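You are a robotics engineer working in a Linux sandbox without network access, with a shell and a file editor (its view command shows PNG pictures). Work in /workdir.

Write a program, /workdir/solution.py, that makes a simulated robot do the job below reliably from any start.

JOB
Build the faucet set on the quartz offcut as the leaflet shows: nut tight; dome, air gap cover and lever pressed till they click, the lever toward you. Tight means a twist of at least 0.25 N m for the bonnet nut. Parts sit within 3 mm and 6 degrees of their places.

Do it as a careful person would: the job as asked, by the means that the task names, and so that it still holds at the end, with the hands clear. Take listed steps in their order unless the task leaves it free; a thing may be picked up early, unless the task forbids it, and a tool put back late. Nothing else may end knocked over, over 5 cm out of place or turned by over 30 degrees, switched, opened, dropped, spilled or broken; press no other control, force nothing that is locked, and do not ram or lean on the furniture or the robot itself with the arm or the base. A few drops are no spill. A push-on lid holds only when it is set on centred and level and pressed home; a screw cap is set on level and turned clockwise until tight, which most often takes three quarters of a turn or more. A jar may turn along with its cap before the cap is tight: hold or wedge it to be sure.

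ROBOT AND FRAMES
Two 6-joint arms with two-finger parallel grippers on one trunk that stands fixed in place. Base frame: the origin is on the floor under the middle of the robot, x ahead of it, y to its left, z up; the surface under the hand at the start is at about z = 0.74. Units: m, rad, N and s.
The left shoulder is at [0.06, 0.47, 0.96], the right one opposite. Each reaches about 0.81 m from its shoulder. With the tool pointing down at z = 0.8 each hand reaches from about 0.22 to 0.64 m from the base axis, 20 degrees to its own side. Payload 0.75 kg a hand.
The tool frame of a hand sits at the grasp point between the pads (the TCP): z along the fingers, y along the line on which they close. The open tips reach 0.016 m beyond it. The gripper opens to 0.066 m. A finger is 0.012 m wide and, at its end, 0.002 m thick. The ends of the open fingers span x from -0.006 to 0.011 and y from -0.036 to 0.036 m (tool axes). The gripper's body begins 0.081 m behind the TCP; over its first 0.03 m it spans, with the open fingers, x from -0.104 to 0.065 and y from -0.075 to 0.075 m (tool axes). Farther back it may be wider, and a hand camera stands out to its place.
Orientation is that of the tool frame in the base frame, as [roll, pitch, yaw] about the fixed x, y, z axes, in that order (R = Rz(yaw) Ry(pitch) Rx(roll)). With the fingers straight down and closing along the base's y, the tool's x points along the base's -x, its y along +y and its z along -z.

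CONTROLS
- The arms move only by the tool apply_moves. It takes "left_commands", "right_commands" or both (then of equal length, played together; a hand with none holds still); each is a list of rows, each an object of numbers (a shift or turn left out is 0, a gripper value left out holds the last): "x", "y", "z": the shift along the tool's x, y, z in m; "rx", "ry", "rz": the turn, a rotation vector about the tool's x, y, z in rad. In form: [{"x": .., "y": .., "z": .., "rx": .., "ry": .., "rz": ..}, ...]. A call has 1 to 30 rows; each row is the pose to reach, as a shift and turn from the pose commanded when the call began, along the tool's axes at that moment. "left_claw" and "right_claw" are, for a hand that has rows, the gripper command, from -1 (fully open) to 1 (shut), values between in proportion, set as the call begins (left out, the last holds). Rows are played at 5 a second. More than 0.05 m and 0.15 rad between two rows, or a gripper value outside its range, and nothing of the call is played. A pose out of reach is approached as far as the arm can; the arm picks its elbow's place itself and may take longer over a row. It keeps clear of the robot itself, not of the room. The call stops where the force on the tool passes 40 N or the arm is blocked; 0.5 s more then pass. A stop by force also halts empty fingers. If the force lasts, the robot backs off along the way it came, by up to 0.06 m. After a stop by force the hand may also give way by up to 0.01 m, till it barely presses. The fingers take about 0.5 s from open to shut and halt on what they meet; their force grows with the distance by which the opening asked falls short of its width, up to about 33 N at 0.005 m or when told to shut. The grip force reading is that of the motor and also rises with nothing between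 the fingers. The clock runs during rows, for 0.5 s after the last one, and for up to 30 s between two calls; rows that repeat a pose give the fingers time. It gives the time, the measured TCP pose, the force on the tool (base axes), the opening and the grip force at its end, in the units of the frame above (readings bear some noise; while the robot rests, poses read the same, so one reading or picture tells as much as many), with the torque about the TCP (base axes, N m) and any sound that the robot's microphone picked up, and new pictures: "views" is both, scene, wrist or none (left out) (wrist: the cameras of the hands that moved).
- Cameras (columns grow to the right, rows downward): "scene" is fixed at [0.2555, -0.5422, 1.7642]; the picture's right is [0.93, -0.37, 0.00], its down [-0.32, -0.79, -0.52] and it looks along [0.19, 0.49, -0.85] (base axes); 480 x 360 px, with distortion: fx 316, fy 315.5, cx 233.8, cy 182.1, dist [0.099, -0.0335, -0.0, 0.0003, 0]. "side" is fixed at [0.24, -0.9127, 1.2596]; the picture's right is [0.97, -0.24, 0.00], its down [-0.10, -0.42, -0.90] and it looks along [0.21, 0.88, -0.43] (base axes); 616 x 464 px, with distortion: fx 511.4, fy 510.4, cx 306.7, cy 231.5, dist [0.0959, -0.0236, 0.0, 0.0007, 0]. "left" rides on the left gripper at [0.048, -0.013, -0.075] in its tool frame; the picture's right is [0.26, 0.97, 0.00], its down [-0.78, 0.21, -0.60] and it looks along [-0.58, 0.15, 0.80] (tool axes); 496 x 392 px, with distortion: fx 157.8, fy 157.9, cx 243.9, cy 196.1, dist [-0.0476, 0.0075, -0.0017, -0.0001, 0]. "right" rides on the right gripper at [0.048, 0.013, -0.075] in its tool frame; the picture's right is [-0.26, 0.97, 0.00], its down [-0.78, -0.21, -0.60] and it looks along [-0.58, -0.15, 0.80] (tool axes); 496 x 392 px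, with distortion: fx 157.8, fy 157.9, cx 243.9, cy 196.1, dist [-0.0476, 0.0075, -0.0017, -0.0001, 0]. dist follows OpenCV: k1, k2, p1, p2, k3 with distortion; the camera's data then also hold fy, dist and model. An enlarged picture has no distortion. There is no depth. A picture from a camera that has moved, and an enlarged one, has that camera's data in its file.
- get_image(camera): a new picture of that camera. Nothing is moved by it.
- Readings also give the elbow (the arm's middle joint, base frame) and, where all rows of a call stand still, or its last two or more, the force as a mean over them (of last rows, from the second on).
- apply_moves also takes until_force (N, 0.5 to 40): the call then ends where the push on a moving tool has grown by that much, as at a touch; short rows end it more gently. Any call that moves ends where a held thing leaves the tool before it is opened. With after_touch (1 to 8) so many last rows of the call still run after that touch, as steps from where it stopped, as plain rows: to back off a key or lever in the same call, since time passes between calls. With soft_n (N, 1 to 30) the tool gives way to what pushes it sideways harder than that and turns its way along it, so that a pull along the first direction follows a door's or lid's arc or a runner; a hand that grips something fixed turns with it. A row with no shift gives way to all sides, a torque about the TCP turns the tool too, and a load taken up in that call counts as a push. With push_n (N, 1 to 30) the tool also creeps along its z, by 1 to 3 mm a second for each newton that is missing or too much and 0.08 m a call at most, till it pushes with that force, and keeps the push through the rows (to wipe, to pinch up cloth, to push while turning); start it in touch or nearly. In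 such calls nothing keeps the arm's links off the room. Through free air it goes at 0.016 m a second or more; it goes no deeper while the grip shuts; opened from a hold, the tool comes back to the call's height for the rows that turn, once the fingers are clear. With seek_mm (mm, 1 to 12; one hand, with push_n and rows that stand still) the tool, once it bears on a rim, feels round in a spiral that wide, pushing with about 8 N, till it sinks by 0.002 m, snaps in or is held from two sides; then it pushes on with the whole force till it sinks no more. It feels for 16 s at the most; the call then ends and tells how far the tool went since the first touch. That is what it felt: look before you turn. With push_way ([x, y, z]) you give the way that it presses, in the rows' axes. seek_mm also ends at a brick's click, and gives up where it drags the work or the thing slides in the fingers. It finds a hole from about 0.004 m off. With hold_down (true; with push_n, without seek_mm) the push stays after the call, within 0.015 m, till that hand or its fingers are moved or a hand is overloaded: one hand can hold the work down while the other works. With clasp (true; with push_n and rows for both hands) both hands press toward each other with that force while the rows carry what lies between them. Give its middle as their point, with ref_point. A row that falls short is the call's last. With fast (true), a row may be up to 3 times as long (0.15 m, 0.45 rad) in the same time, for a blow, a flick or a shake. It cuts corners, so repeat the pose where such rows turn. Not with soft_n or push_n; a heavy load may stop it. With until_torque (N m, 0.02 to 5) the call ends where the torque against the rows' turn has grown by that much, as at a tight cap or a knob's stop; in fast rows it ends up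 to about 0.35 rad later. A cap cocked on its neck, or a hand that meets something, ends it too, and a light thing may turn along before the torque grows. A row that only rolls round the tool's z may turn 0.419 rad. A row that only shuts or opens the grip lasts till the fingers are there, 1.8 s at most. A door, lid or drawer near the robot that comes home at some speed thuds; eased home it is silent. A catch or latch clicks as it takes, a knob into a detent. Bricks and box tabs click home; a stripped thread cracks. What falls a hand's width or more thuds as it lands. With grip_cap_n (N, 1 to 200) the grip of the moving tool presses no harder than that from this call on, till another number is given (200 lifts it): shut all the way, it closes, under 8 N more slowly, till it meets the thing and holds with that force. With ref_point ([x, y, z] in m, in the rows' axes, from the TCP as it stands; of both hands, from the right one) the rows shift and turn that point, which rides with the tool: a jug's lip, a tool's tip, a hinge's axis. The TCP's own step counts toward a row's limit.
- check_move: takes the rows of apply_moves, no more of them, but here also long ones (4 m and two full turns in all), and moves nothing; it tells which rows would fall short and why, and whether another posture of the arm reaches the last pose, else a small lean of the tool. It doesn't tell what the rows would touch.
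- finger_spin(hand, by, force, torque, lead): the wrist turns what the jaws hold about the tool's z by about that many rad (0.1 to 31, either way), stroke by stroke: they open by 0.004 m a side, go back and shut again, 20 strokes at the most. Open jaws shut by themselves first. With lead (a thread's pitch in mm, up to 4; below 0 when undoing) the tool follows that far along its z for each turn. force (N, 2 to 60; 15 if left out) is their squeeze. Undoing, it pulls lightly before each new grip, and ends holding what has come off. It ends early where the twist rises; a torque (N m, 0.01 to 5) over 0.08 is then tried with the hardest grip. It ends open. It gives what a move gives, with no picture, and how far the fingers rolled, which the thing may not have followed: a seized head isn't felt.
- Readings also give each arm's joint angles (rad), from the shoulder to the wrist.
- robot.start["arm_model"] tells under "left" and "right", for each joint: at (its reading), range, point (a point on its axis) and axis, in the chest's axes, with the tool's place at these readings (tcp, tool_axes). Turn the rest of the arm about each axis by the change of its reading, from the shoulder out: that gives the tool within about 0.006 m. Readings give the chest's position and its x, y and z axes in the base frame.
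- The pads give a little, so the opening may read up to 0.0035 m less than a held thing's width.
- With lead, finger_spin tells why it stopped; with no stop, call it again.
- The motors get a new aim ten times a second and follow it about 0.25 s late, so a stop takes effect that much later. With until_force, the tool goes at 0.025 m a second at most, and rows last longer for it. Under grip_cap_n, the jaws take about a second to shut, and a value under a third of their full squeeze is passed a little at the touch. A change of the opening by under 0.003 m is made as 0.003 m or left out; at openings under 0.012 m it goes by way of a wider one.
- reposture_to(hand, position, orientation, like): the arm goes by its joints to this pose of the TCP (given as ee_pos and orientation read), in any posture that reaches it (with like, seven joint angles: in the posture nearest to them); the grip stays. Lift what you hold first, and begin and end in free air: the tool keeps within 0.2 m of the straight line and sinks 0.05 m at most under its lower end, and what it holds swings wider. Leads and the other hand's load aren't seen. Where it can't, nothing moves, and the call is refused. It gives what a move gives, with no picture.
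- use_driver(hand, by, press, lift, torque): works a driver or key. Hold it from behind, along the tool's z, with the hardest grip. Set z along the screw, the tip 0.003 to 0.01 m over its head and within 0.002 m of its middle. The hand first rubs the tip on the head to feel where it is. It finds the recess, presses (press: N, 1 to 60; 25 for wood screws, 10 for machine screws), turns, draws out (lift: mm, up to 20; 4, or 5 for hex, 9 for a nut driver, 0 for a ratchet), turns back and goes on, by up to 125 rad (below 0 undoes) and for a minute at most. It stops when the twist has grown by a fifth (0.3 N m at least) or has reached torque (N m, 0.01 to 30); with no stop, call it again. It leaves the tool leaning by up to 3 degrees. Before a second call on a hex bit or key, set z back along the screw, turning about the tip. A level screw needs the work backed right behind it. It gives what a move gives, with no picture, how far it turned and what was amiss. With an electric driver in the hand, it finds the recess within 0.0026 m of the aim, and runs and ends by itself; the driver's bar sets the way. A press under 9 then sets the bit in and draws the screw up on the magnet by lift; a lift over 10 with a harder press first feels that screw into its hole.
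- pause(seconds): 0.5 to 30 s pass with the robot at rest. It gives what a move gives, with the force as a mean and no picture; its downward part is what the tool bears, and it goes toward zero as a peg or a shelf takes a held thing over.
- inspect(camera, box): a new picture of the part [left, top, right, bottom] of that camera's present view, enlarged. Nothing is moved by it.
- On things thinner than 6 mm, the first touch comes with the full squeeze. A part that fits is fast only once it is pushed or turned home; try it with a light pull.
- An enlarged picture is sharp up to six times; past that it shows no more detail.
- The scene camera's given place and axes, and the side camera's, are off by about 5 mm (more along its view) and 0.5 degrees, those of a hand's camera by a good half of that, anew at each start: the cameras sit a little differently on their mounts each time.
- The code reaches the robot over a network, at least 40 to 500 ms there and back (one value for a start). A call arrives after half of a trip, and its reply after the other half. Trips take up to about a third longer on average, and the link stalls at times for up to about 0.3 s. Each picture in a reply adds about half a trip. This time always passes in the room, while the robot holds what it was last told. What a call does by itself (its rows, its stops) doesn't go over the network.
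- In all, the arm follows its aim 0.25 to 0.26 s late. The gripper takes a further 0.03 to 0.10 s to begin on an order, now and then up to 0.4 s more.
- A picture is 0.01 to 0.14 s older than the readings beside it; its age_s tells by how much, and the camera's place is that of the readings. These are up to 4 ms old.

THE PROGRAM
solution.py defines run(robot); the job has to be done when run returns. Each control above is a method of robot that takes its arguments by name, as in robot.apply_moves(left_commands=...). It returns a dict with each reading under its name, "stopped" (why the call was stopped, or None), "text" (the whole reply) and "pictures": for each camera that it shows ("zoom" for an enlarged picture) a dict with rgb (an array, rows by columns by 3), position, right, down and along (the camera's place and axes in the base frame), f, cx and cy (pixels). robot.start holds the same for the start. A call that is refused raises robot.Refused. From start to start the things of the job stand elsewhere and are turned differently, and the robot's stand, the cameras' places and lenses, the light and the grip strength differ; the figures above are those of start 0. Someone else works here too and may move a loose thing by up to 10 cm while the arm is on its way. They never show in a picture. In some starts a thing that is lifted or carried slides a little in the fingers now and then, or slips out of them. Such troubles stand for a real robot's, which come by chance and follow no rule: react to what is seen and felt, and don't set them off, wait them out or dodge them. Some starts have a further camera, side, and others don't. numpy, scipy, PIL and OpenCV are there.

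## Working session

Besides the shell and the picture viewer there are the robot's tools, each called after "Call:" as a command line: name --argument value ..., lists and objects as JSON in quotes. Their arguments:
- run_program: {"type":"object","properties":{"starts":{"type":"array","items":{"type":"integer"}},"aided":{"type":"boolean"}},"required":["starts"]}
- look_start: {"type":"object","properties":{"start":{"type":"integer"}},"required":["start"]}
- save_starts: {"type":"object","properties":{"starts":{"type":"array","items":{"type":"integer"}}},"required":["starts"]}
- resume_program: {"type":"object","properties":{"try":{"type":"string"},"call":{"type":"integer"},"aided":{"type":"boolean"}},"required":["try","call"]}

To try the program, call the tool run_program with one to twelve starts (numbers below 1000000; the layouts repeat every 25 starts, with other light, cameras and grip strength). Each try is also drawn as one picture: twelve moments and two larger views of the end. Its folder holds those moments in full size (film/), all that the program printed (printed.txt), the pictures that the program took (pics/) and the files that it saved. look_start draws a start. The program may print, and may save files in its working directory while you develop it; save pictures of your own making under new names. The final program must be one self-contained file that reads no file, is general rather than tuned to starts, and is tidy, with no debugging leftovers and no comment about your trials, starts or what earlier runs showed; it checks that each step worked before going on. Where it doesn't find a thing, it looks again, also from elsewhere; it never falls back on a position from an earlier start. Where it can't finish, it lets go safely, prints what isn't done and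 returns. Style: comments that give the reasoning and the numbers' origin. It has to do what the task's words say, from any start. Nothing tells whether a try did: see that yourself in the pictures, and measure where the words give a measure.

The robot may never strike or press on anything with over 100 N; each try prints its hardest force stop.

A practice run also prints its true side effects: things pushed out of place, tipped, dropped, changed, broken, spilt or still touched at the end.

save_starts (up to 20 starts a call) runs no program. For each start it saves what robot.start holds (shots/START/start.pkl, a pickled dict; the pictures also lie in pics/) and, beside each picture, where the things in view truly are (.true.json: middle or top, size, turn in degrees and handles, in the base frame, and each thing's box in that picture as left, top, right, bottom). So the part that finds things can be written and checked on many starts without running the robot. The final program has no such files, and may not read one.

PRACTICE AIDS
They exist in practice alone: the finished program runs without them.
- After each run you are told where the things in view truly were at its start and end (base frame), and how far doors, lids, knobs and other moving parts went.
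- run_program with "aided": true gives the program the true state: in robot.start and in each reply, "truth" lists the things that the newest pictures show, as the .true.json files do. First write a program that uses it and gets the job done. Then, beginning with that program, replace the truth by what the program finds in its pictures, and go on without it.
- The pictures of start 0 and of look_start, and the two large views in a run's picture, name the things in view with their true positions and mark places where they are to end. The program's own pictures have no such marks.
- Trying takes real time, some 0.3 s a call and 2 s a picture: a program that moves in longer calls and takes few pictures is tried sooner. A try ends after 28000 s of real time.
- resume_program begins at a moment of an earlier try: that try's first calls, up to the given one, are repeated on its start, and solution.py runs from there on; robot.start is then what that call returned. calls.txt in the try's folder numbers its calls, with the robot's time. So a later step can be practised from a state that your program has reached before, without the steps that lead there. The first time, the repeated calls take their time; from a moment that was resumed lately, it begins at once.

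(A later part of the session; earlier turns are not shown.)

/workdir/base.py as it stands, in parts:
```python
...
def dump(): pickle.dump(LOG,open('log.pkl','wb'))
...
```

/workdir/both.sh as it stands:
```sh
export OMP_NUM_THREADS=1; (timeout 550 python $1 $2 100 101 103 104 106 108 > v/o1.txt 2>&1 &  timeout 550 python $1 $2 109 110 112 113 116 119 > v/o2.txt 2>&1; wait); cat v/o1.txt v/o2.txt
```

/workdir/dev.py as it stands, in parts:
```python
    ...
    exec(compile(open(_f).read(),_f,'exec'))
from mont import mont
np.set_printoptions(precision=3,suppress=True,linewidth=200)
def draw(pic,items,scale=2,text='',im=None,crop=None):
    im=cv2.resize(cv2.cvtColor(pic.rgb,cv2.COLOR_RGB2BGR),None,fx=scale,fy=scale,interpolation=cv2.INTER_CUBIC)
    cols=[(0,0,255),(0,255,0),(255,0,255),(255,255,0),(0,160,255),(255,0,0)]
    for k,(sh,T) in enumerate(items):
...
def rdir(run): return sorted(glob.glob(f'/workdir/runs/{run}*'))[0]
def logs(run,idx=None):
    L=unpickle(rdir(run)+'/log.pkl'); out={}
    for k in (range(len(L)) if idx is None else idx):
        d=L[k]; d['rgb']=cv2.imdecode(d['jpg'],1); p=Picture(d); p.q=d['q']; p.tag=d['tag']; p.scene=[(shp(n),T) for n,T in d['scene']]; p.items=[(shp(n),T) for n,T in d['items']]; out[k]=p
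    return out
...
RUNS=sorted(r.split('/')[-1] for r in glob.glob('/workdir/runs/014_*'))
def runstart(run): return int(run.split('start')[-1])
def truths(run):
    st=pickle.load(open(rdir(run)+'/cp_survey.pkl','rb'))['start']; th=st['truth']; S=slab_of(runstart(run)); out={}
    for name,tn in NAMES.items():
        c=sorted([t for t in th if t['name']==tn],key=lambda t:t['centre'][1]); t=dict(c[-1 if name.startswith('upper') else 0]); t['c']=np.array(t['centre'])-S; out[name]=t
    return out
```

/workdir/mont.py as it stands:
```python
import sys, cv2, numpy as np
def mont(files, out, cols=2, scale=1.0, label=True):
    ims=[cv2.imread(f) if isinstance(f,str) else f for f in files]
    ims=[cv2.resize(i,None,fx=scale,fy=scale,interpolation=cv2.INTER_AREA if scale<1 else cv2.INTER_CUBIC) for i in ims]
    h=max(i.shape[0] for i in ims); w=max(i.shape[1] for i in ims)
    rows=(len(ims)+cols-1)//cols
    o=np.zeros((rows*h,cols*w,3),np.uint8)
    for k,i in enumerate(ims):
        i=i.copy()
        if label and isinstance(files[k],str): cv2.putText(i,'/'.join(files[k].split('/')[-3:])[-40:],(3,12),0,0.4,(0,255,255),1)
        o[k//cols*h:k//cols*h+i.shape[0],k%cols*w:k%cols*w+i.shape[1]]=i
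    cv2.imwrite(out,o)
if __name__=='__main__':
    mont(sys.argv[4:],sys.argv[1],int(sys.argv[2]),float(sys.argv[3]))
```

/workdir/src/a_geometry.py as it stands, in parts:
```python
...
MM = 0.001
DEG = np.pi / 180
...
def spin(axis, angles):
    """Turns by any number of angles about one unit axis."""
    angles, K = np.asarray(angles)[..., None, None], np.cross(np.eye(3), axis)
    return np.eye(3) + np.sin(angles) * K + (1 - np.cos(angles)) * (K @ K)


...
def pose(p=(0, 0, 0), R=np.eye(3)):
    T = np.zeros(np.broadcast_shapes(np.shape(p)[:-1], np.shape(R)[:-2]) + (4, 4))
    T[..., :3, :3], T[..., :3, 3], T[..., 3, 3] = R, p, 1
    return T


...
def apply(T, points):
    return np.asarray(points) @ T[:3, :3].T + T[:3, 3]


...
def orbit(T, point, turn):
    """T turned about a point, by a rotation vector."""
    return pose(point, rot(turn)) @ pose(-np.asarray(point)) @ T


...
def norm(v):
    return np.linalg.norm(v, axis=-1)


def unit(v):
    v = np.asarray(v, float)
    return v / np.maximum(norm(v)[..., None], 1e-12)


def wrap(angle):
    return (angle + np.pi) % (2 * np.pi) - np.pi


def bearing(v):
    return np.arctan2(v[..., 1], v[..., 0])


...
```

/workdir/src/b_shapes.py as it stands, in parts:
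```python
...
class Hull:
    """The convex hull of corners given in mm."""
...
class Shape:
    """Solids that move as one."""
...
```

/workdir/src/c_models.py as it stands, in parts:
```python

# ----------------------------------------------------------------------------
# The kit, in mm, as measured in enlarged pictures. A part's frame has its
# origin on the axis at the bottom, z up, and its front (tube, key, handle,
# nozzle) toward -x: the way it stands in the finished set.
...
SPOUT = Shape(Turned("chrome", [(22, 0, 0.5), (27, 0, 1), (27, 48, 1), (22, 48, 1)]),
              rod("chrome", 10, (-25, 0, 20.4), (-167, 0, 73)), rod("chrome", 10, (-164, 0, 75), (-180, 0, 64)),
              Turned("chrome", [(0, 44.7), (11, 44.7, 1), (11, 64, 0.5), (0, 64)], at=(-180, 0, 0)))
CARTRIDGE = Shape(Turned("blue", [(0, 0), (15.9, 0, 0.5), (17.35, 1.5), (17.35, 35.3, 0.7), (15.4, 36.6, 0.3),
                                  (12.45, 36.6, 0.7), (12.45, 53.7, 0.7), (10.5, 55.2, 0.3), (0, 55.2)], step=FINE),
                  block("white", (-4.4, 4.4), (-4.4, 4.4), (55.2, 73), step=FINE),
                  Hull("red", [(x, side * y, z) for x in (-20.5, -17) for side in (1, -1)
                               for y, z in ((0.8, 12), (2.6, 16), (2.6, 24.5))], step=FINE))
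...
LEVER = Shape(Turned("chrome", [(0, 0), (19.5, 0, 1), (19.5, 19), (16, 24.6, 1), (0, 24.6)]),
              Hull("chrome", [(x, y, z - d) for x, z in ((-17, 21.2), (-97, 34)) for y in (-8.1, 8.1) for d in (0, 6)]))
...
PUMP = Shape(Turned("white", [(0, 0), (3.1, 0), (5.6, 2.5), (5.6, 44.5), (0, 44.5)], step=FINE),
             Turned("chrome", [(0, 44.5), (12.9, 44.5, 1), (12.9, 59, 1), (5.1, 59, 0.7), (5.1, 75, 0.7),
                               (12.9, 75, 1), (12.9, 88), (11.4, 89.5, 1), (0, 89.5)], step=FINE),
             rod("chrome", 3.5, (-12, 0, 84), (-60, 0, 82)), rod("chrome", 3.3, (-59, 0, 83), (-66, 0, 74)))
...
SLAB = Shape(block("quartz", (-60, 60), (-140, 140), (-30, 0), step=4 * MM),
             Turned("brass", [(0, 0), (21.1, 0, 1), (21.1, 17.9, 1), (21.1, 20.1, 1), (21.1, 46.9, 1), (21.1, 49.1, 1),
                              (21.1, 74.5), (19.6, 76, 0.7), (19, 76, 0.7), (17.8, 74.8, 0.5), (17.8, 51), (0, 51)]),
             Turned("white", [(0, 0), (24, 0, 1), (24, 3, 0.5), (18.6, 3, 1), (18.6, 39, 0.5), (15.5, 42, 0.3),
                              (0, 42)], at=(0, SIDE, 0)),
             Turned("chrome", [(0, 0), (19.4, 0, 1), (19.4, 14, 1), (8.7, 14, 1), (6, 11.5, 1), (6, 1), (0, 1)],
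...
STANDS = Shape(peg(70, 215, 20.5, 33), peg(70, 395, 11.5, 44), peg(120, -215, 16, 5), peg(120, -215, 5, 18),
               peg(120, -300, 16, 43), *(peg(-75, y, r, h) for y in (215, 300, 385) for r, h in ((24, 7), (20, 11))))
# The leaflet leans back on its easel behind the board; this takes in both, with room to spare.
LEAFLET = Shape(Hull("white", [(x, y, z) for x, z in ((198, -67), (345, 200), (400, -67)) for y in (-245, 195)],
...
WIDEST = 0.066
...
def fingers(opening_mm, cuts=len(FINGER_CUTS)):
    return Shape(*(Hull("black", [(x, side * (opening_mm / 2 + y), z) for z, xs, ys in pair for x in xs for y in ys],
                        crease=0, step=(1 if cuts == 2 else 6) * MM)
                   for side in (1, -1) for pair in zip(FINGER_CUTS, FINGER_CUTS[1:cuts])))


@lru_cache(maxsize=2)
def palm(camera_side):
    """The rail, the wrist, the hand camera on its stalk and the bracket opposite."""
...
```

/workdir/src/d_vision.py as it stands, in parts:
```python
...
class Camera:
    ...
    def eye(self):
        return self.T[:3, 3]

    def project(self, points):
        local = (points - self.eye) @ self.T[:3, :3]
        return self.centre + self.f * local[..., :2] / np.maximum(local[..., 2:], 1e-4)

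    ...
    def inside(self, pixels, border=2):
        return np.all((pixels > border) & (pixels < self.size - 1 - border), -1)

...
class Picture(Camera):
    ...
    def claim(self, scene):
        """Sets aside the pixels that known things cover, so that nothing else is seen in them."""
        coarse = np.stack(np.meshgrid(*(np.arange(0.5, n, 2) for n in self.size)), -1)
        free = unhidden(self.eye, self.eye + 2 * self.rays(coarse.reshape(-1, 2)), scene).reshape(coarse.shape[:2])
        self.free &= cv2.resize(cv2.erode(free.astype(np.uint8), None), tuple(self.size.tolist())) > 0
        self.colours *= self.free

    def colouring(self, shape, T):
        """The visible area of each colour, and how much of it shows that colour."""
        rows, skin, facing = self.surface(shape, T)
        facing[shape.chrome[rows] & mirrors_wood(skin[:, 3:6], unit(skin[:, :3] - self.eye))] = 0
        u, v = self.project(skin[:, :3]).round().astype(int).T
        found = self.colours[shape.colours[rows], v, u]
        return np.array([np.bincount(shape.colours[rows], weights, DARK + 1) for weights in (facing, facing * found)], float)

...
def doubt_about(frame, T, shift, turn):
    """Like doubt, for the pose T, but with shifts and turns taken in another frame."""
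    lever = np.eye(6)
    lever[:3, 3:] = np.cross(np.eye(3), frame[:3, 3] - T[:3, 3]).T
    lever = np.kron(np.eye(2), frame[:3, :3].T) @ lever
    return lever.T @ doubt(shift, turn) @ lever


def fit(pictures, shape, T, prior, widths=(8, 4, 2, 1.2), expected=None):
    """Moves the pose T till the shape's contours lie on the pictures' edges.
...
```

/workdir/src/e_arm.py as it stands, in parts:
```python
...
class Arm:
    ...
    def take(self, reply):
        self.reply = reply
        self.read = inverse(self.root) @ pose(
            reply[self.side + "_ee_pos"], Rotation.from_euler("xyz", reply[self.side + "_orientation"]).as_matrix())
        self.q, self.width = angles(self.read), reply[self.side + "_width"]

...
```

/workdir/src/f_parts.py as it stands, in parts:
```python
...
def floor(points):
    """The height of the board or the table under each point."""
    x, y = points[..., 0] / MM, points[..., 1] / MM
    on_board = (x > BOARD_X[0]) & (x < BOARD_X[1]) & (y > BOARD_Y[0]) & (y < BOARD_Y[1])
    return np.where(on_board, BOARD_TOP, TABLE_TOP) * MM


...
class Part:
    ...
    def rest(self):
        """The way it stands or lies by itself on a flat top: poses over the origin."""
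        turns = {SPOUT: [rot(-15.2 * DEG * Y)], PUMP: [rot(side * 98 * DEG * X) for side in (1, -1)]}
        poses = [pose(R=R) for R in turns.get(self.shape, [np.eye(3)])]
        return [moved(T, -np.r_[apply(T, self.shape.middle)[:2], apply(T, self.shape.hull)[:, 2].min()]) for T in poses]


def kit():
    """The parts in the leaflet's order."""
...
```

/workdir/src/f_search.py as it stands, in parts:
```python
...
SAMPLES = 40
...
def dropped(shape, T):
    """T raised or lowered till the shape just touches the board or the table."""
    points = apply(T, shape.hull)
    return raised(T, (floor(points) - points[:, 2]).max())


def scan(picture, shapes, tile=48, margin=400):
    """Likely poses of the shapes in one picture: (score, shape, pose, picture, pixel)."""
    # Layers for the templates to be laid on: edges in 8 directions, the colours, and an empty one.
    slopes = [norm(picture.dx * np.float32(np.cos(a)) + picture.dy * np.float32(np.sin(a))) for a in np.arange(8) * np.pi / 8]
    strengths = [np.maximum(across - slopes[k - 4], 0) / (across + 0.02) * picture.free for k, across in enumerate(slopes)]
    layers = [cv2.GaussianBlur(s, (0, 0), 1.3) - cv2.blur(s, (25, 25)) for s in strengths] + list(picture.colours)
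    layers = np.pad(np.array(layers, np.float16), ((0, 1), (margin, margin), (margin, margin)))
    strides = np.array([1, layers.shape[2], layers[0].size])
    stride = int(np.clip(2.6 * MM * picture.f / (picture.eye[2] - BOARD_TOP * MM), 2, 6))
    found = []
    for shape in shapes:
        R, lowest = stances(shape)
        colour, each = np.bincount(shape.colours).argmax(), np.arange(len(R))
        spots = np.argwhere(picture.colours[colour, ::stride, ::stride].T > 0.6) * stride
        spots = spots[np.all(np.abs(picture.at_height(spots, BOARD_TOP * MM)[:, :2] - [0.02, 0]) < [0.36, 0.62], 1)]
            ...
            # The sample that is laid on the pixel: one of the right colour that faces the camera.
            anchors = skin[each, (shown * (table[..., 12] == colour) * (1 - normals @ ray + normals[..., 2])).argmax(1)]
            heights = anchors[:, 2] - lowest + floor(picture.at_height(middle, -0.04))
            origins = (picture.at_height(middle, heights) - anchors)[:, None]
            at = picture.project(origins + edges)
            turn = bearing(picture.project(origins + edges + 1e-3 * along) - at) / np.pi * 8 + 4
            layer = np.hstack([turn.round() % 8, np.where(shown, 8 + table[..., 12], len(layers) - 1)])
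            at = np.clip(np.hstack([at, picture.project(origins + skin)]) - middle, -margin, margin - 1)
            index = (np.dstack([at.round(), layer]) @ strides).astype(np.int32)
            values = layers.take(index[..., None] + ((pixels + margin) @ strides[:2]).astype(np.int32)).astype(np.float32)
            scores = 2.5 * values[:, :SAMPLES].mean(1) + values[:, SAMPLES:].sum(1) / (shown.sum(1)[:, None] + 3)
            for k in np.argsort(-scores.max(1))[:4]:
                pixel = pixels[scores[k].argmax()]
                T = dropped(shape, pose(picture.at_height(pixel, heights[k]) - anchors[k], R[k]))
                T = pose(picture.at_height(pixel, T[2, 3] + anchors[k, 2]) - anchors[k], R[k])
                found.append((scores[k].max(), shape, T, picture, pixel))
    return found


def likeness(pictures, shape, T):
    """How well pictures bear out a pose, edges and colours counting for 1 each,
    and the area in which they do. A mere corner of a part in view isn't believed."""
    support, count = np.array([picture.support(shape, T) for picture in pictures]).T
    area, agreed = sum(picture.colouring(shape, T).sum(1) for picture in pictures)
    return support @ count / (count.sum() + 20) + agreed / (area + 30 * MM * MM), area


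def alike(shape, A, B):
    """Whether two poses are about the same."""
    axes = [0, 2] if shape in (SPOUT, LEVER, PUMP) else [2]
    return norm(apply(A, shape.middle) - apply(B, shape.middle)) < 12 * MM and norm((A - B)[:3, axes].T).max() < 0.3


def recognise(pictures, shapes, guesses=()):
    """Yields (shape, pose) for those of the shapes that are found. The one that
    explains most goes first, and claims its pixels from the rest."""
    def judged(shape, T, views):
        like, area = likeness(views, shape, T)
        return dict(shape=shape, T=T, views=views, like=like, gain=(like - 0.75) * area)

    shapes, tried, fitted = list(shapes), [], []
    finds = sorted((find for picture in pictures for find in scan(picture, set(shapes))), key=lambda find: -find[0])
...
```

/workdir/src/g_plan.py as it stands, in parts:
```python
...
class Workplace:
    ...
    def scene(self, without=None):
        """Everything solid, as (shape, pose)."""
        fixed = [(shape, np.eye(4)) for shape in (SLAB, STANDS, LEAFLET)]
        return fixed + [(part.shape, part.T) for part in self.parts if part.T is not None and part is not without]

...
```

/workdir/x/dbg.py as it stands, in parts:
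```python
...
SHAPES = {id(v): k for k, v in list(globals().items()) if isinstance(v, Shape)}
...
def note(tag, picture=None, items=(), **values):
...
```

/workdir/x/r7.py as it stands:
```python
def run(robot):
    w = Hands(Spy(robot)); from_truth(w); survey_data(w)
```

```bash
cd /workdir; cp -r src old/src_0900; python - <<'E'
s=open('src/c_models.py').read()
a=s.index('# The leaflet leans'); b=s.index('\n\n# ------',a)
s=s[:a]+'''# The A3 leaflet leans back on its easel behind the board, farther left or
# right from one job to the next; this takes in both, with room to spare.
LEAFLET = Shape(Hull("white", [(x, y, z) for x, z in ((188, -67), (340, 200), (400, -67)) for y in (-220, 220)],
                     step=8 * MM))
'''+s[b:]
s=s.replace('''@lru_cache(maxsize=2)
def palm''','''TIPS = Shape(*fingers(round(WIDEST / MM), 2).solids)
TIPS.edges = TIPS.edges[TIPS.edges[:, 2] > -17 * MM]        # without the cut where the model ends


@lru_cache(maxsize=2)
def palm''')
open('src/c_models.py','w').write(s)

s=open('src/f_search.py').read()
s=s.replace('def scan(picture, shapes, tile=48, margin=400):','def scan(picture, shapes, tile=40, margin=280):')
s=s.replace('''            values = layers.take(index[..., None] + ((pixels + margin) @ strides[:2]).astype(np.int32)).astype(np.float32)
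            scores = 2.5 * values[:, :SAMPLES].mean(1) + values[:, SAMPLES:].sum(1) / (shown.sum(1)[:, None] + 3)
''','''            weights = np.repeat(np.column_stack([np.full(len(R), 2.5 / SAMPLES), 1 / (shown.sum(1) + 3)]), SAMPLES, 1)
            scores = np.array([(layers.take(index + k) * weights).sum(1) for k in (pixels + margin) @ strides[:2]]).T
''').replace('''@ strides).astype(np.int32)''','''@ strides).astype(int)''').replace('np.array(layers, np.float16)','np.array(layers, np.float32)')
a=s.index('def recognise')
s=s[:a]+'''def rested(shape, T):
    """T set exactly upright or level where a flat top leaves it no other way
    to be, and how far the pose may then be doubted."""
    points = apply(T, shape.hull)
    levels = floor(points[points[:, 2] < points[:, 2].min() + 6 * MM])
    tilt = np.arccos(np.clip(T[2, 2], -1, 1))
    exact = np.round(tilt / (np.pi / 2)) * np.pi / 2
    middle = apply(T, shape.middle)
    if shape in (SPOUT, PUMP) or np.ptp(levels) > 0 or abs(tilt - exact) > 14 * DEG or (shape is LEVER and exact):
        return T, doubt_about(pose(middle), T, [0.005, 0.005, 0.003], [0.06, 0.06, 0.1])
    T = orbit(T, middle, (exact - tilt) * unit(np.cross(Z, T[:3, 2])))
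    bare = levels[0] - 12 * MM < points[:, 2].min() < levels[0] + 12 * MM and norm((STANDS.cloud - middle)[:, :2]).min() > 0.015
    T = dropped(shape, T) if bare else T
    turns = [0.015, 0.015, 0.1] if exact != np.pi / 2 else [0.015, 0.1, 0.1]
    frame = pose(middle, spin(Z, bearing(T[:3, 2]) + np.pi / 2))
    return T, doubt_about(frame, T, [0.005, 0.005, 0.001 if bare else 0.003], turns)


def keyed(pictures, T):
    """The cartridge's pose T, turned about its axis to match the red key and
    the square stem, and whether the key is in sight then."""
    tries = []
    for turn in np.arange(0, 360, 10) * DEG:
        U = T @ pose(R=spin(Z, turn))
        area, agreed = sum(picture.colouring(CARTRIDGE, U)[:, RED] for picture in pictures) / MM ** 2
        support = sum(picture.support(CARTRIDGE, U)[0] for picture in pictures)
        tries.append((2.5 * agreed - area + 100 * support - 0.1 * abs(wrap(turn)), U, agreed > 10))
    return max(tries, key=lambda t: t[0])[1:]


def recognise(pictures, shapes, guesses=()):
    """Yields (shape, pose) for those of the shapes that are found. The one that
    explains most goes first, and claims its pixels from the rest."""
    def judged(shape, T, views):
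        like, area = likeness(views, shape, T)
        return dict(shape=shape, T=T, views=views, like=like, gain=(like - 0.75) * area)

    shapes, tried, fitted = list(shapes), [], []
    finds = sorted((find for picture in pictures for find in scan(picture, set(shapes))), key=lambda find: -find[0])
    finds = [(9, shape, T, None, (0, 0)) for shape, T in guesses] + finds
    while shapes:
        for score, shape, T, picture, (u, v) in finds:
            if (score > 0.6 and shape in shapes and (picture is None or picture.free[v, u])
                    and sum(f["shape"] is shape for f in fitted) < 6
                    and not any(other is shape and alike(shape, T, U) for other, U in tried)):
                middle = pose(apply(T, shape.middle))
                prior = doubt_about(middle, T, [0.01, 0.01, 0.005], [0.15, 0.15, 0.2])
                views = [p for p in pictures if p.inside(p.project(middle[:3, 3]), -2 * p.f * shape.radius)] or pictures
                U = fit([picture], shape, T, prior, (4, 2.5, 1.5))[0] if picture else T
                U = fit(views, shape, U, prior, (6, 4, 2, 1.2), T)[0]
                tried += [(shape, T), (shape, U)]
                fitted.append(judged(shape, U, views))
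        best = max(fitted, key=lambda f: f["gain"], default=None)
        if best is None or best["like"] < 0.8:
            return
        shape, views = best["shape"], best["views"]
        T = keyed(views, best["T"])[0] if shape is CARTRIDGE else best["T"]
        T = fit(views, shape, *rested(shape, T), (3, 2, 1.2))[0]
        note("   found", shape=SHAPES[id(shape)], like=best["like"], next=[round(f["gain"] / best["gain"], 2) for f in fitted if f["shape"] is shape and not alike(shape, T, f["T"])], T=np.r_[apply(T, shape.middle) * 1000, np.arccos(T[2, 2]) / DEG, bearing(T[:3, 0]) / DEG])
        yield shape, T
        shapes.remove(shape)
        for picture in views:
            picture.claim([(shape, T)])
            picture.scene.append((shape, T))
        fitted = [judged(f["shape"], f["T"], f["views"]) if norm((f["T"] - T)[:3, 3]) < 0.25 else f for f in fitted
                  if f["shape"] in shapes and not alike(shape, T, f["T"])]
        fitted = [f for f in fitted if f["like"] > 0.8]


def leaflet_place(pictures):
    """The leaflet's pose: where along the board its lower part shows no wood."""
    sheet = np.array([(190 + 0.56 * h, y, h - 67) for h in (10, 30, 50, 70) for y in range(-210, 211, 10)]) * MM
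    shifts = np.arange(-300, 301, 5)[:, None] * MM * Y
    score = -norm(shifts)
    for picture in pictures:
        pixels = picture.project(sheet + shifts[:, None])
        u, v = np.moveaxis(np.clip(pixels, 0, picture.size - 1).astype(int), -1, 0)
        score = score + ((picture.colours[GREY, v, u] - 0.4) * (picture.free[v, u] & picture.inside(pixels))).sum(1)
    return pose(shifts[score.argmax()])
'''
open('src/f_search.py','w').write(s)
s=open('dev.py').read()
s=s.replace("from mont import mont","from mont import mont\nSHAPES = {id(v): k for k, v in list(globals().items()) if isinstance(v, Shape)}\nVERB=[0]\ndef note(tag,picture=None,items=(),**v):\n    if VERB[0]: print(tag,v)")
open('dev.py','w').write(s)
E
cat > t2.py <<'E'
from dev import *
import resource
parts=kit(); N={id(p.shape):p.name for p in parts}
def go(run,which):
    L=logs(run); tr=truths(run)
    pics=[p for p in L.values() if 'survey' in p.tag and p.tag[-1] in which]; del L
    for p in pics: p.scene+=[(SLAB,np.eye(4))]; p.claim(p.scene)
    lf=leaflet_place(pics)
    for p in pics: p.claim([(LEAFLET,lf)]); p.scene+=[(LEAFLET,lf),(STANDS,np.eye(4))]
    t=time.time(); out=[]; res=[]
    for sh,T in recognise(pics,[p.shape for p in parts]):
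        c=[tr[p.name] for p in parts if p.shape is sh]; c=min(c,key=lambda t:norm(apply(T,sh.middle)-t['c'])); d=norm(apply(T,sh.middle)-c['c'])*1000; dt=np.arccos(T[2,2])/DEG-c['tilt']
        out.append(f"{N[id(sh)].split()[-1][:5]} d{d:.0f} t{dt:.0f}"+(f" y{wrap(bearing(T[:3,0])-(c['yaw']+90)*DEG)/DEG:.0f}" if sh in (CARTRIDGE,LEVER,SPOUT) and c['tilt']<45 else '')+(' !!!' if d>8 or abs(dt)>8 else '')); res.append((sh,T))
    print(run[-3:],f'{time.time()-t:.0f}s {resource.getrusage(0).ru_maxrss//1000}MB',len(out),int(lf[1,3]*1000),' | '.join(out),flush=True)
    pickle.dump([(N[id(sh)],T) for sh,T in res],open(rdir(run)+'/found.pkl','wb'))
for r in RUNS:
    if len(sys.argv)<3 or str(runstart(r)) in sys.argv[2:]: go(r,sys.argv[1])
E
bash both.sh t2.py 01
```

```text
100 43s 434MB 10 -25 nut d1 t2 | lever d3 t3 y-0 | cartr d1 t1 y1 | pump d3 t-1 | ring d6 t1 | spout d3 t0 y-0 | cover d2 t0 | ring d3 t1 | ring d3 t0 | dome d2 t3
101 36s 436MB 10 -10 nut d1 t1 | lever d1 t0 y1 | cartr d3 t1 y11 | spout d4 t1 y-1 | pump d2 t3 | ring d2 t2 | ring d3 t2 | cover d2 t1 | ring d3 t1 | dome d1 t-3
103 31s 452MB 10 -25 nut d1 t-1 | lever d3 t1 y1 | cartr d2 t1 y0 | spout d4 t-1 y-0 | cover d2 t1 | ring d1 t1 | ring d1 t0 | ring d1 t1 | pump d4 t2 | dome d2 t2
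104 33s 453MB 10 -25 spout d2 t1 y0 | nut d1 t1 | lever d3 t0 y-0 | cover d2 t1 | ring d1 t0 | pump d5 t3 | ring d0 t4 | ring d1 t0 | cartr d1 t-1 | dome d2 t6
106 42s 453MB 10 -25 nut d2 t2 | spout d2 t1 y1 | lever d3 t2 y-1 | ring d1 t3 | cartr d3 t-3 | cover d3 t1 | ring d2 t1 | ring d2 t0 | pump d6 t-0 | dome d5 t1
108 39s 456MB 10 -105 nut d1 t0 | cartr d1 t-0 | lever d2 t-1 y0 | spout d3 t0 y3 | ring d2 t2 | pump d3 t2 | ring d1 t1 | ring d2 t0 | cover d1 t1 | dome d12 t6 !!!
109 50s 434MB 10 -25 nut d2 t-0 | lever d2 t1 y-0 | cartr d2 t0 y-1 | pump d3 t3 | ring d1 t4 | cover d1 t0 | ring d2 t1 | spout d4 t0 y0 | ring d1 t1 | dome d1 t3
110 38s 451MB 10 -5 nut d2 t-1 | spout d1 t1 y-0 | lever d2 t-0 y0 | cartr d1 t1 y2 | ring d2 t4 | pump d3 t1 | cover d7 t3 | ring d1 t2 | ring d1 t0 | dome d1 t4
112 32s 451MB 10 -25 nut d0 t-1 | spout d1 t-1 y-0 | cartr d1 t0 | lever d2 t-1 y0 | ring d0 t2 | ring d0 t1 | cover d3 t1 | ring d1 t1 | pump d2 t2 | dome d1 t-3
113 38s 457MB 10 -25 lever d2 t1 y0 | nut d1 t1 | cartr d1 t0 y-1 | ring d2 t4 | cover d4 t-6 | spout d3 t0 y-0 | ring d2 t0 | ring d1 t1 | dome d2 t3 | pump d3 t-0
116 32s 457MB 10 -25 nut d1 t2 | spout d3 t-1 y2 | pump d2 t0 | ring d2 t2 | cartr d1 t1 y-8 | ring d2 t1 | lever d1 t3 y-1 | ring d2 t1 | cover d4 t-6 | dome d1 t7
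119 46s 457MB 10 -25 lever d1 t0 y1 | nut d2 t2 | spout d1 t-0 y-0 | cartr d2 t1 y6 | cover d2 t1 | ring d1 t2 | ring d1 t1 | pump d2 t-1 | ring d1 t0 | dome d2 t-10 !!!
```

```bash
cd /workdir; ls; wc -l src/*.py x/*.py; cat src/a_geometry.py src/b_shapes.py
```

```text
base.py
both.sh
cal.pkl
dev.py
fv.py
lst.py
mk.py
mont.py
old
pics
runs
sh.py
shots
show.py
solution.py
src
st_poses.pkl
start0
t.py
t2.py
v
x
   90 src/a_geometry.py
  176 src/b_shapes.py
   94 src/c_models.py
  219 src/d_vision.py
  272 src/e_arm.py
   92 src/f_parts.py
  191 src/f_search.py
  200 src/g_plan.py
  128 src/h_hands.py
   65 x/dbg.py
   29 x/e5.py
   62 x/e6.py
   33 x/e7.py
    7 x/r6.py
    2 x/r7.py
 1660 total
from functools import lru_cache

import cv2
import numpy as np
from scipy.spatial import ConvexHull, cKDTree
from scipy.spatial.transform import Rotation

MM = 0.001
DEG = np.pi / 180
X, Y, Z = np.eye(3)


# ----------------------------------------------------------------------------
# Poses: 4x4 matrices, in metres
# ----------------------------------------------------------------------------

def rot(vector):
    vector = np.asarray(vector, float)
    return Rotation.from_rotvec(vector.reshape(-1, 3)).as_matrix().reshape(vector.shape + (3,))


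def spin(axis, angles):
    """Turns by any number of angles about one unit axis."""
    angles, K = np.asarray(angles)[..., None, None], np.cross(np.eye(3), axis)
    return np.eye(3) + np.sin(angles) * K + (1 - np.cos(angles)) * (K @ K)


def rotvec(R):
    return Rotation.from_matrix(R[..., :3, :3]).as_rotvec()


def pose(p=(0, 0, 0), R=np.eye(3)):
    T = np.zeros(np.broadcast_shapes(np.shape(p)[:-1], np.shape(R)[:-2]) + (4, 4))
    T[..., :3, :3], T[..., :3, 3], T[..., 3, 3] = R, p, 1
    return T


def inverse(T):
    R = T[..., :3, :3].swapaxes(-1, -2)
    return pose(-(R @ T[..., :3, 3:])[..., 0], R)


def apply(T, points):
    return np.asarray(points) @ T[:3, :3].T + T[:3, 3]


def moved(T, shift=(0, 0, 0), turn=(0, 0, 0)):
    """T shifted, and turned about its own origin, both along the outer axes."""
    return pose(T[..., :3, 3] + shift, rot(turn) @ T[..., :3, :3])


def orbit(T, point, turn):
    """T turned about a point, by a rotation vector."""
    return pose(point, rot(turn)) @ pose(-np.asarray(point)) @ T


def difference(A, B):
    """The shift and turn that bring B to A, as six numbers."""
    return np.r_[A[:3, 3] - B[:3, 3], rotvec(A[:3, :3] @ B[:3, :3].T)]


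def norm(v):
    return np.linalg.norm(v, axis=-1)


def unit(v):
    v = np.asarray(v, float)
    return v / np.maximum(norm(v)[..., None], 1e-12)


def wrap(angle):
    return (angle + np.pi) % (2 * np.pi) - np.pi


def bearing(v):
    return np.arctan2(v[..., 1], v[..., 0])


def swing(a, b):
    """The smallest turn, as a rotation vector, that brings direction a to b."""
    axis = np.cross(a, b)
    if norm(axis) < 1e-9:
        return np.pi * unit(np.cross(a, [0.6, 0.8, 0.1])) * (np.dot(a, b) < 0)
    return unit(axis) * np.arctan2(norm(axis), np.dot(a, b))


def angle_between(a, b):
    return np.arccos(np.clip(np.sum(unit(a) * unit(b), -1), -1, 1))


# ----------------------------------------------------------------------------
# Solids: what a camera can see of them and what a hand can bump into
# ----------------------------------------------------------------------------

GREY, WHITE, BRASS, BLUE, RED, DARK = range(6)
COLOURS = {"white": WHITE, "brass": BRASS, "blue": BLUE, "red": RED, "dark": DARK}


def spaced(a, b, step):
    """Points about a step apart along the line from a to b."""
    n = max(1, int(round(norm(b - a) / step)))
    return a + (b - a) * ((np.arange(n) + 0.5) / n)[:, None]


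def edge_rows(points, tangent, normal_a, normal_b, crease):
    """Edge samples: place, direction, both faces' normals, and how plainly the
    edge shows where it isn't part of the outline (0 to 1)."""
    columns = [np.broadcast_to(c, points.shape) for c in (points, tangent, normal_a, normal_b)]
    return np.column_stack(columns + [np.full(len(points), float(crease))])


def transformed(table, T):
    """A table of a place and directions to each row, moved by T."""
    table = table.copy()
    for k in range(0, table.shape[1] - 2, 3):
        table[:, k:k + 3] = table[:, k:k + 3] @ T[:3, :3].T
    table[:, :3] += T[:3, 3]
    return table


class Turned:
    """A solid of revolution. The profile lists (radius, height[, crease]) in
    mm with the material on its left; one that doesn't end on the axis closes
    on itself."""

    def __init__(self, material, profile, at=(0, 0, 0), axis=Z, step=2 * MM):
        self.material = material
        self.frame = pose(np.array(at) * MM, rot(swing(Z, unit(axis))))
        closed = profile[0][0] > 0
        crease = [p[2] if len(p) > 2 else 0 for p in profile]
        corners = np.array([p[:2] for p in profile], float) * MM
        self.a = corners if closed else corners[:-1]
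        self.b = np.roll(corners, -1, 0)[:len(self.a)]
        flat = unit(self.b - self.a)[:, ::-1] * [1, -1]
        self.radius = norm(corners).max()

        def ring(r, z, count, phase=0.0):
            t = (np.arange(count) + phase) * 2 * np.pi / count
            return np.column_stack([r * np.cos(t), r * np.sin(t), np.full(count, z)])

        edges, skin = [], []
        for i, (r, z) in enumerate(corners):
            if r > 0:
                n = max(16, int(2 * np.pi * r / step))
                edges.append(edge_rows(ring(r, z, n), ring(1, 0, n, n / 4), ring(*flat[i - 1], n),
                                       ring(*flat[i], n), crease[i]))
        for a, b, normal in zip(self.a, self.b, flat):
            # 64 facets keep the outline within 0.12 % of the radius.
            for r, z in spaced(a, b, step) if abs(normal[0]) > 0.05 else ():
                edges.append(edge_rows(ring(r, z, 64), ring(*unit(b - a), 64), ring(*normal, 64, -0.5),
                                       ring(*normal, 64, 0.5), 0))
            bands = spaced(a, b, 1.5 * step)
            for r, z in bands:
                n = max(4, int(2 * np.pi * r / (1.5 * step)))
                area = 2 * np.pi * r * norm(b - a) / len(bands)
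                skin.append(np.column_stack([ring(r, z, n), ring(*normal, n), np.full(n, area / n)]))
        self.edges, self.skin = transformed(np.vstack(edges), self.frame), transformed(np.vstack(skin), self.frame)
        self.middle = self.frame[:3, 3]

    def hit(self, origin, rays):
        """The multiple of each ray at which it first meets the solid."""
        o, d = (origin - self.middle) @ self.frame[:3, :3], rays @ self.frame[:3, :3]
        rise = self.b[:, 1] - self.a[:, 1]
        rise = np.where(np.abs(rise) < 2e-5, 2e-5, rise)     # a flat face as a very blunt cone
        slope = (self.b[:, 0] - self.a[:, 0]) / rise
        r0, dr = self.a[:, 0] + slope * (o[2] - self.a[:, 1]), slope * d[:, 2:]
        A = (d[:, :2] ** 2).sum(1)[:, None] - dr ** 2
        B = (d[:, :2] @ o[:2])[:, None] - r0 * dr
        square = B * B - A * (o[:2] @ o[:2] - r0 ** 2)
        root, A = np.sqrt(np.maximum(square, 0)), np.where(A == 0, 1e-18, A)
        best = np.full(len(d), np.inf)
        for t in (-B - root) / A, (-B + root) / A:
            along = (o[2] + t * d[:, 2:] - self.a[:, 1]) / rise
            best = np.minimum(best, np.where((square >= 0) & (along >= 0) & (along <= 1) & (t > 0), t, np.inf).min(1))
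        return best


class Hull:
    """The convex hull of corners given in mm."""

    def __init__(self, material, corners, crease=1.0, step=2 * MM):
        self.material = material
        hull = ConvexHull(np.array(corners, float) * MM)
        self.corners = hull.points[hull.vertices]
        self.planes = np.unique(hull.equations.round(7) + 0.0, axis=0)
        self.middle = self.corners.mean(0)
        self.radius = norm(self.corners - self.middle).max()
        edges, skin = [], []
        for i, (facet, neighbours) in enumerate(zip(hull.simplices, hull.neighbors)):
            normal = hull.equations[i, :3]
            for k, j in enumerate(neighbours):
                bend = angle_between(normal, hull.equations[j, :3])
                if j > i and bend > 1e-3:
                    a, b = hull.points[np.delete(facet, k)]
                    edges.append(edge_rows(spaced(a, b, step), unit(b - a), normal, hull.equations[j, :3],
                                           crease * (bend > 30 * DEG)))
            a, b, c = hull.points[facet]
            lines = zip(spaced(a, b, 1.5 * step), spaced(c, b, 1.5 * step * norm(b - c) / norm(b - a)))
            points = np.vstack([spaced(u, v, 1.5 * step) for u, v in lines])
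            area = norm(np.cross(b - a, c - a)) / 2
            skin.append(np.hstack([points, np.tile([*normal, area / len(points)], (len(points), 1))]))
        self.edges, self.skin = np.vstack(edges), np.vstack(skin)

    def hit(self, origin, rays):
        rate = rays @ self.planes[:, :3].T
        t = -(self.planes[:, :3] @ origin + self.planes[:, 3]) / np.where(rate == 0, 1e-18, rate)
        enter, leave = np.where(rate < 0, t, -np.inf).max(1), np.where(rate >= 0, t, np.inf).min(1)
        return np.where((enter <= leave) & (enter > 0), enter, np.inf)


def block(material, xs, ys, zs, **options):
    return Hull(material, [(x, y, z) for x in xs for y in ys for z in zs], **options)


def rod(material, radius, start, end):
    way = np.subtract(end, start)
    return Turned(material, [(0, 0), (radius, 0), (radius, norm(way)), (0, norm(way))], start, way)


class Shape:
    """Solids that move as one."""

    def __init__(self, *solids):
        self.solids = solids
        self.edges = np.vstack([s.edges for s in solids])
        self.skin = np.vstack([s.skin for s in solids])
        self.colours = np.concatenate([[COLOURS.get(s.material, GREY)] * len(s.skin) for s in solids])
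        self.chrome = np.concatenate([[s.material == "chrome"] * len(s.skin) for s in solids])
        self.hull = self.edges[ConvexHull(self.edges[:, :3]).vertices, :3]
        self.middle = (self.hull.min(0) + self.hull.max(0)) / 2
        self.radius = norm(self.hull - self.middle).max()
        points = np.vstack([self.edges[:, :3], self.skin[:, :3]])
        self.cloud = points[np.unique(np.floor(points / (3 * MM)), axis=0, return_index=True)[1]]

    def hit(self, T, origin, rays):
        origin, rays = (origin - T[:3, 3]) @ T[:3, :3], rays @ T[:3, :3]
        best, directions = np.full(len(rays), np.inf), unit(rays)
        for solid in self.solids:
            to = solid.middle - origin
            near = np.flatnonzero(to @ to - (directions @ to) ** 2 < solid.radius ** 2)
            if len(near):
                best[near] = np.minimum(best[near], solid.hit(origin, rays[near]))
        return best


def gap(hulls, T, points, limit=0.04):
    """About how far the nearest point lies outside convex solids at the pose T."""
    local = apply(inverse(T), points)
    corners = np.vstack([hull.corners for hull in hulls])
    for k in range(3):
        local = local[(local[:, k] > corners[:, k].min() - limit) & (local[:, k] < corners[:, k].max() + limit)]
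    for hull in hulls:
        near = local[norm(local - hull.middle) < hull.radius + limit]
        if len(near):
            limit = min(limit, (hull.planes[:, :3] @ near.T + hull.planes[:, 3:]).max(0).min())
    return limit


def unhidden(eye, points, scene):
    """Which points can be seen from the eye past a list of (shape, pose)."""
    clear = np.ones(len(points), bool)
    for shape, T in scene:
        clear[clear] = shape.hit(T, eye, points[clear] - eye) > 1
    return clear
```

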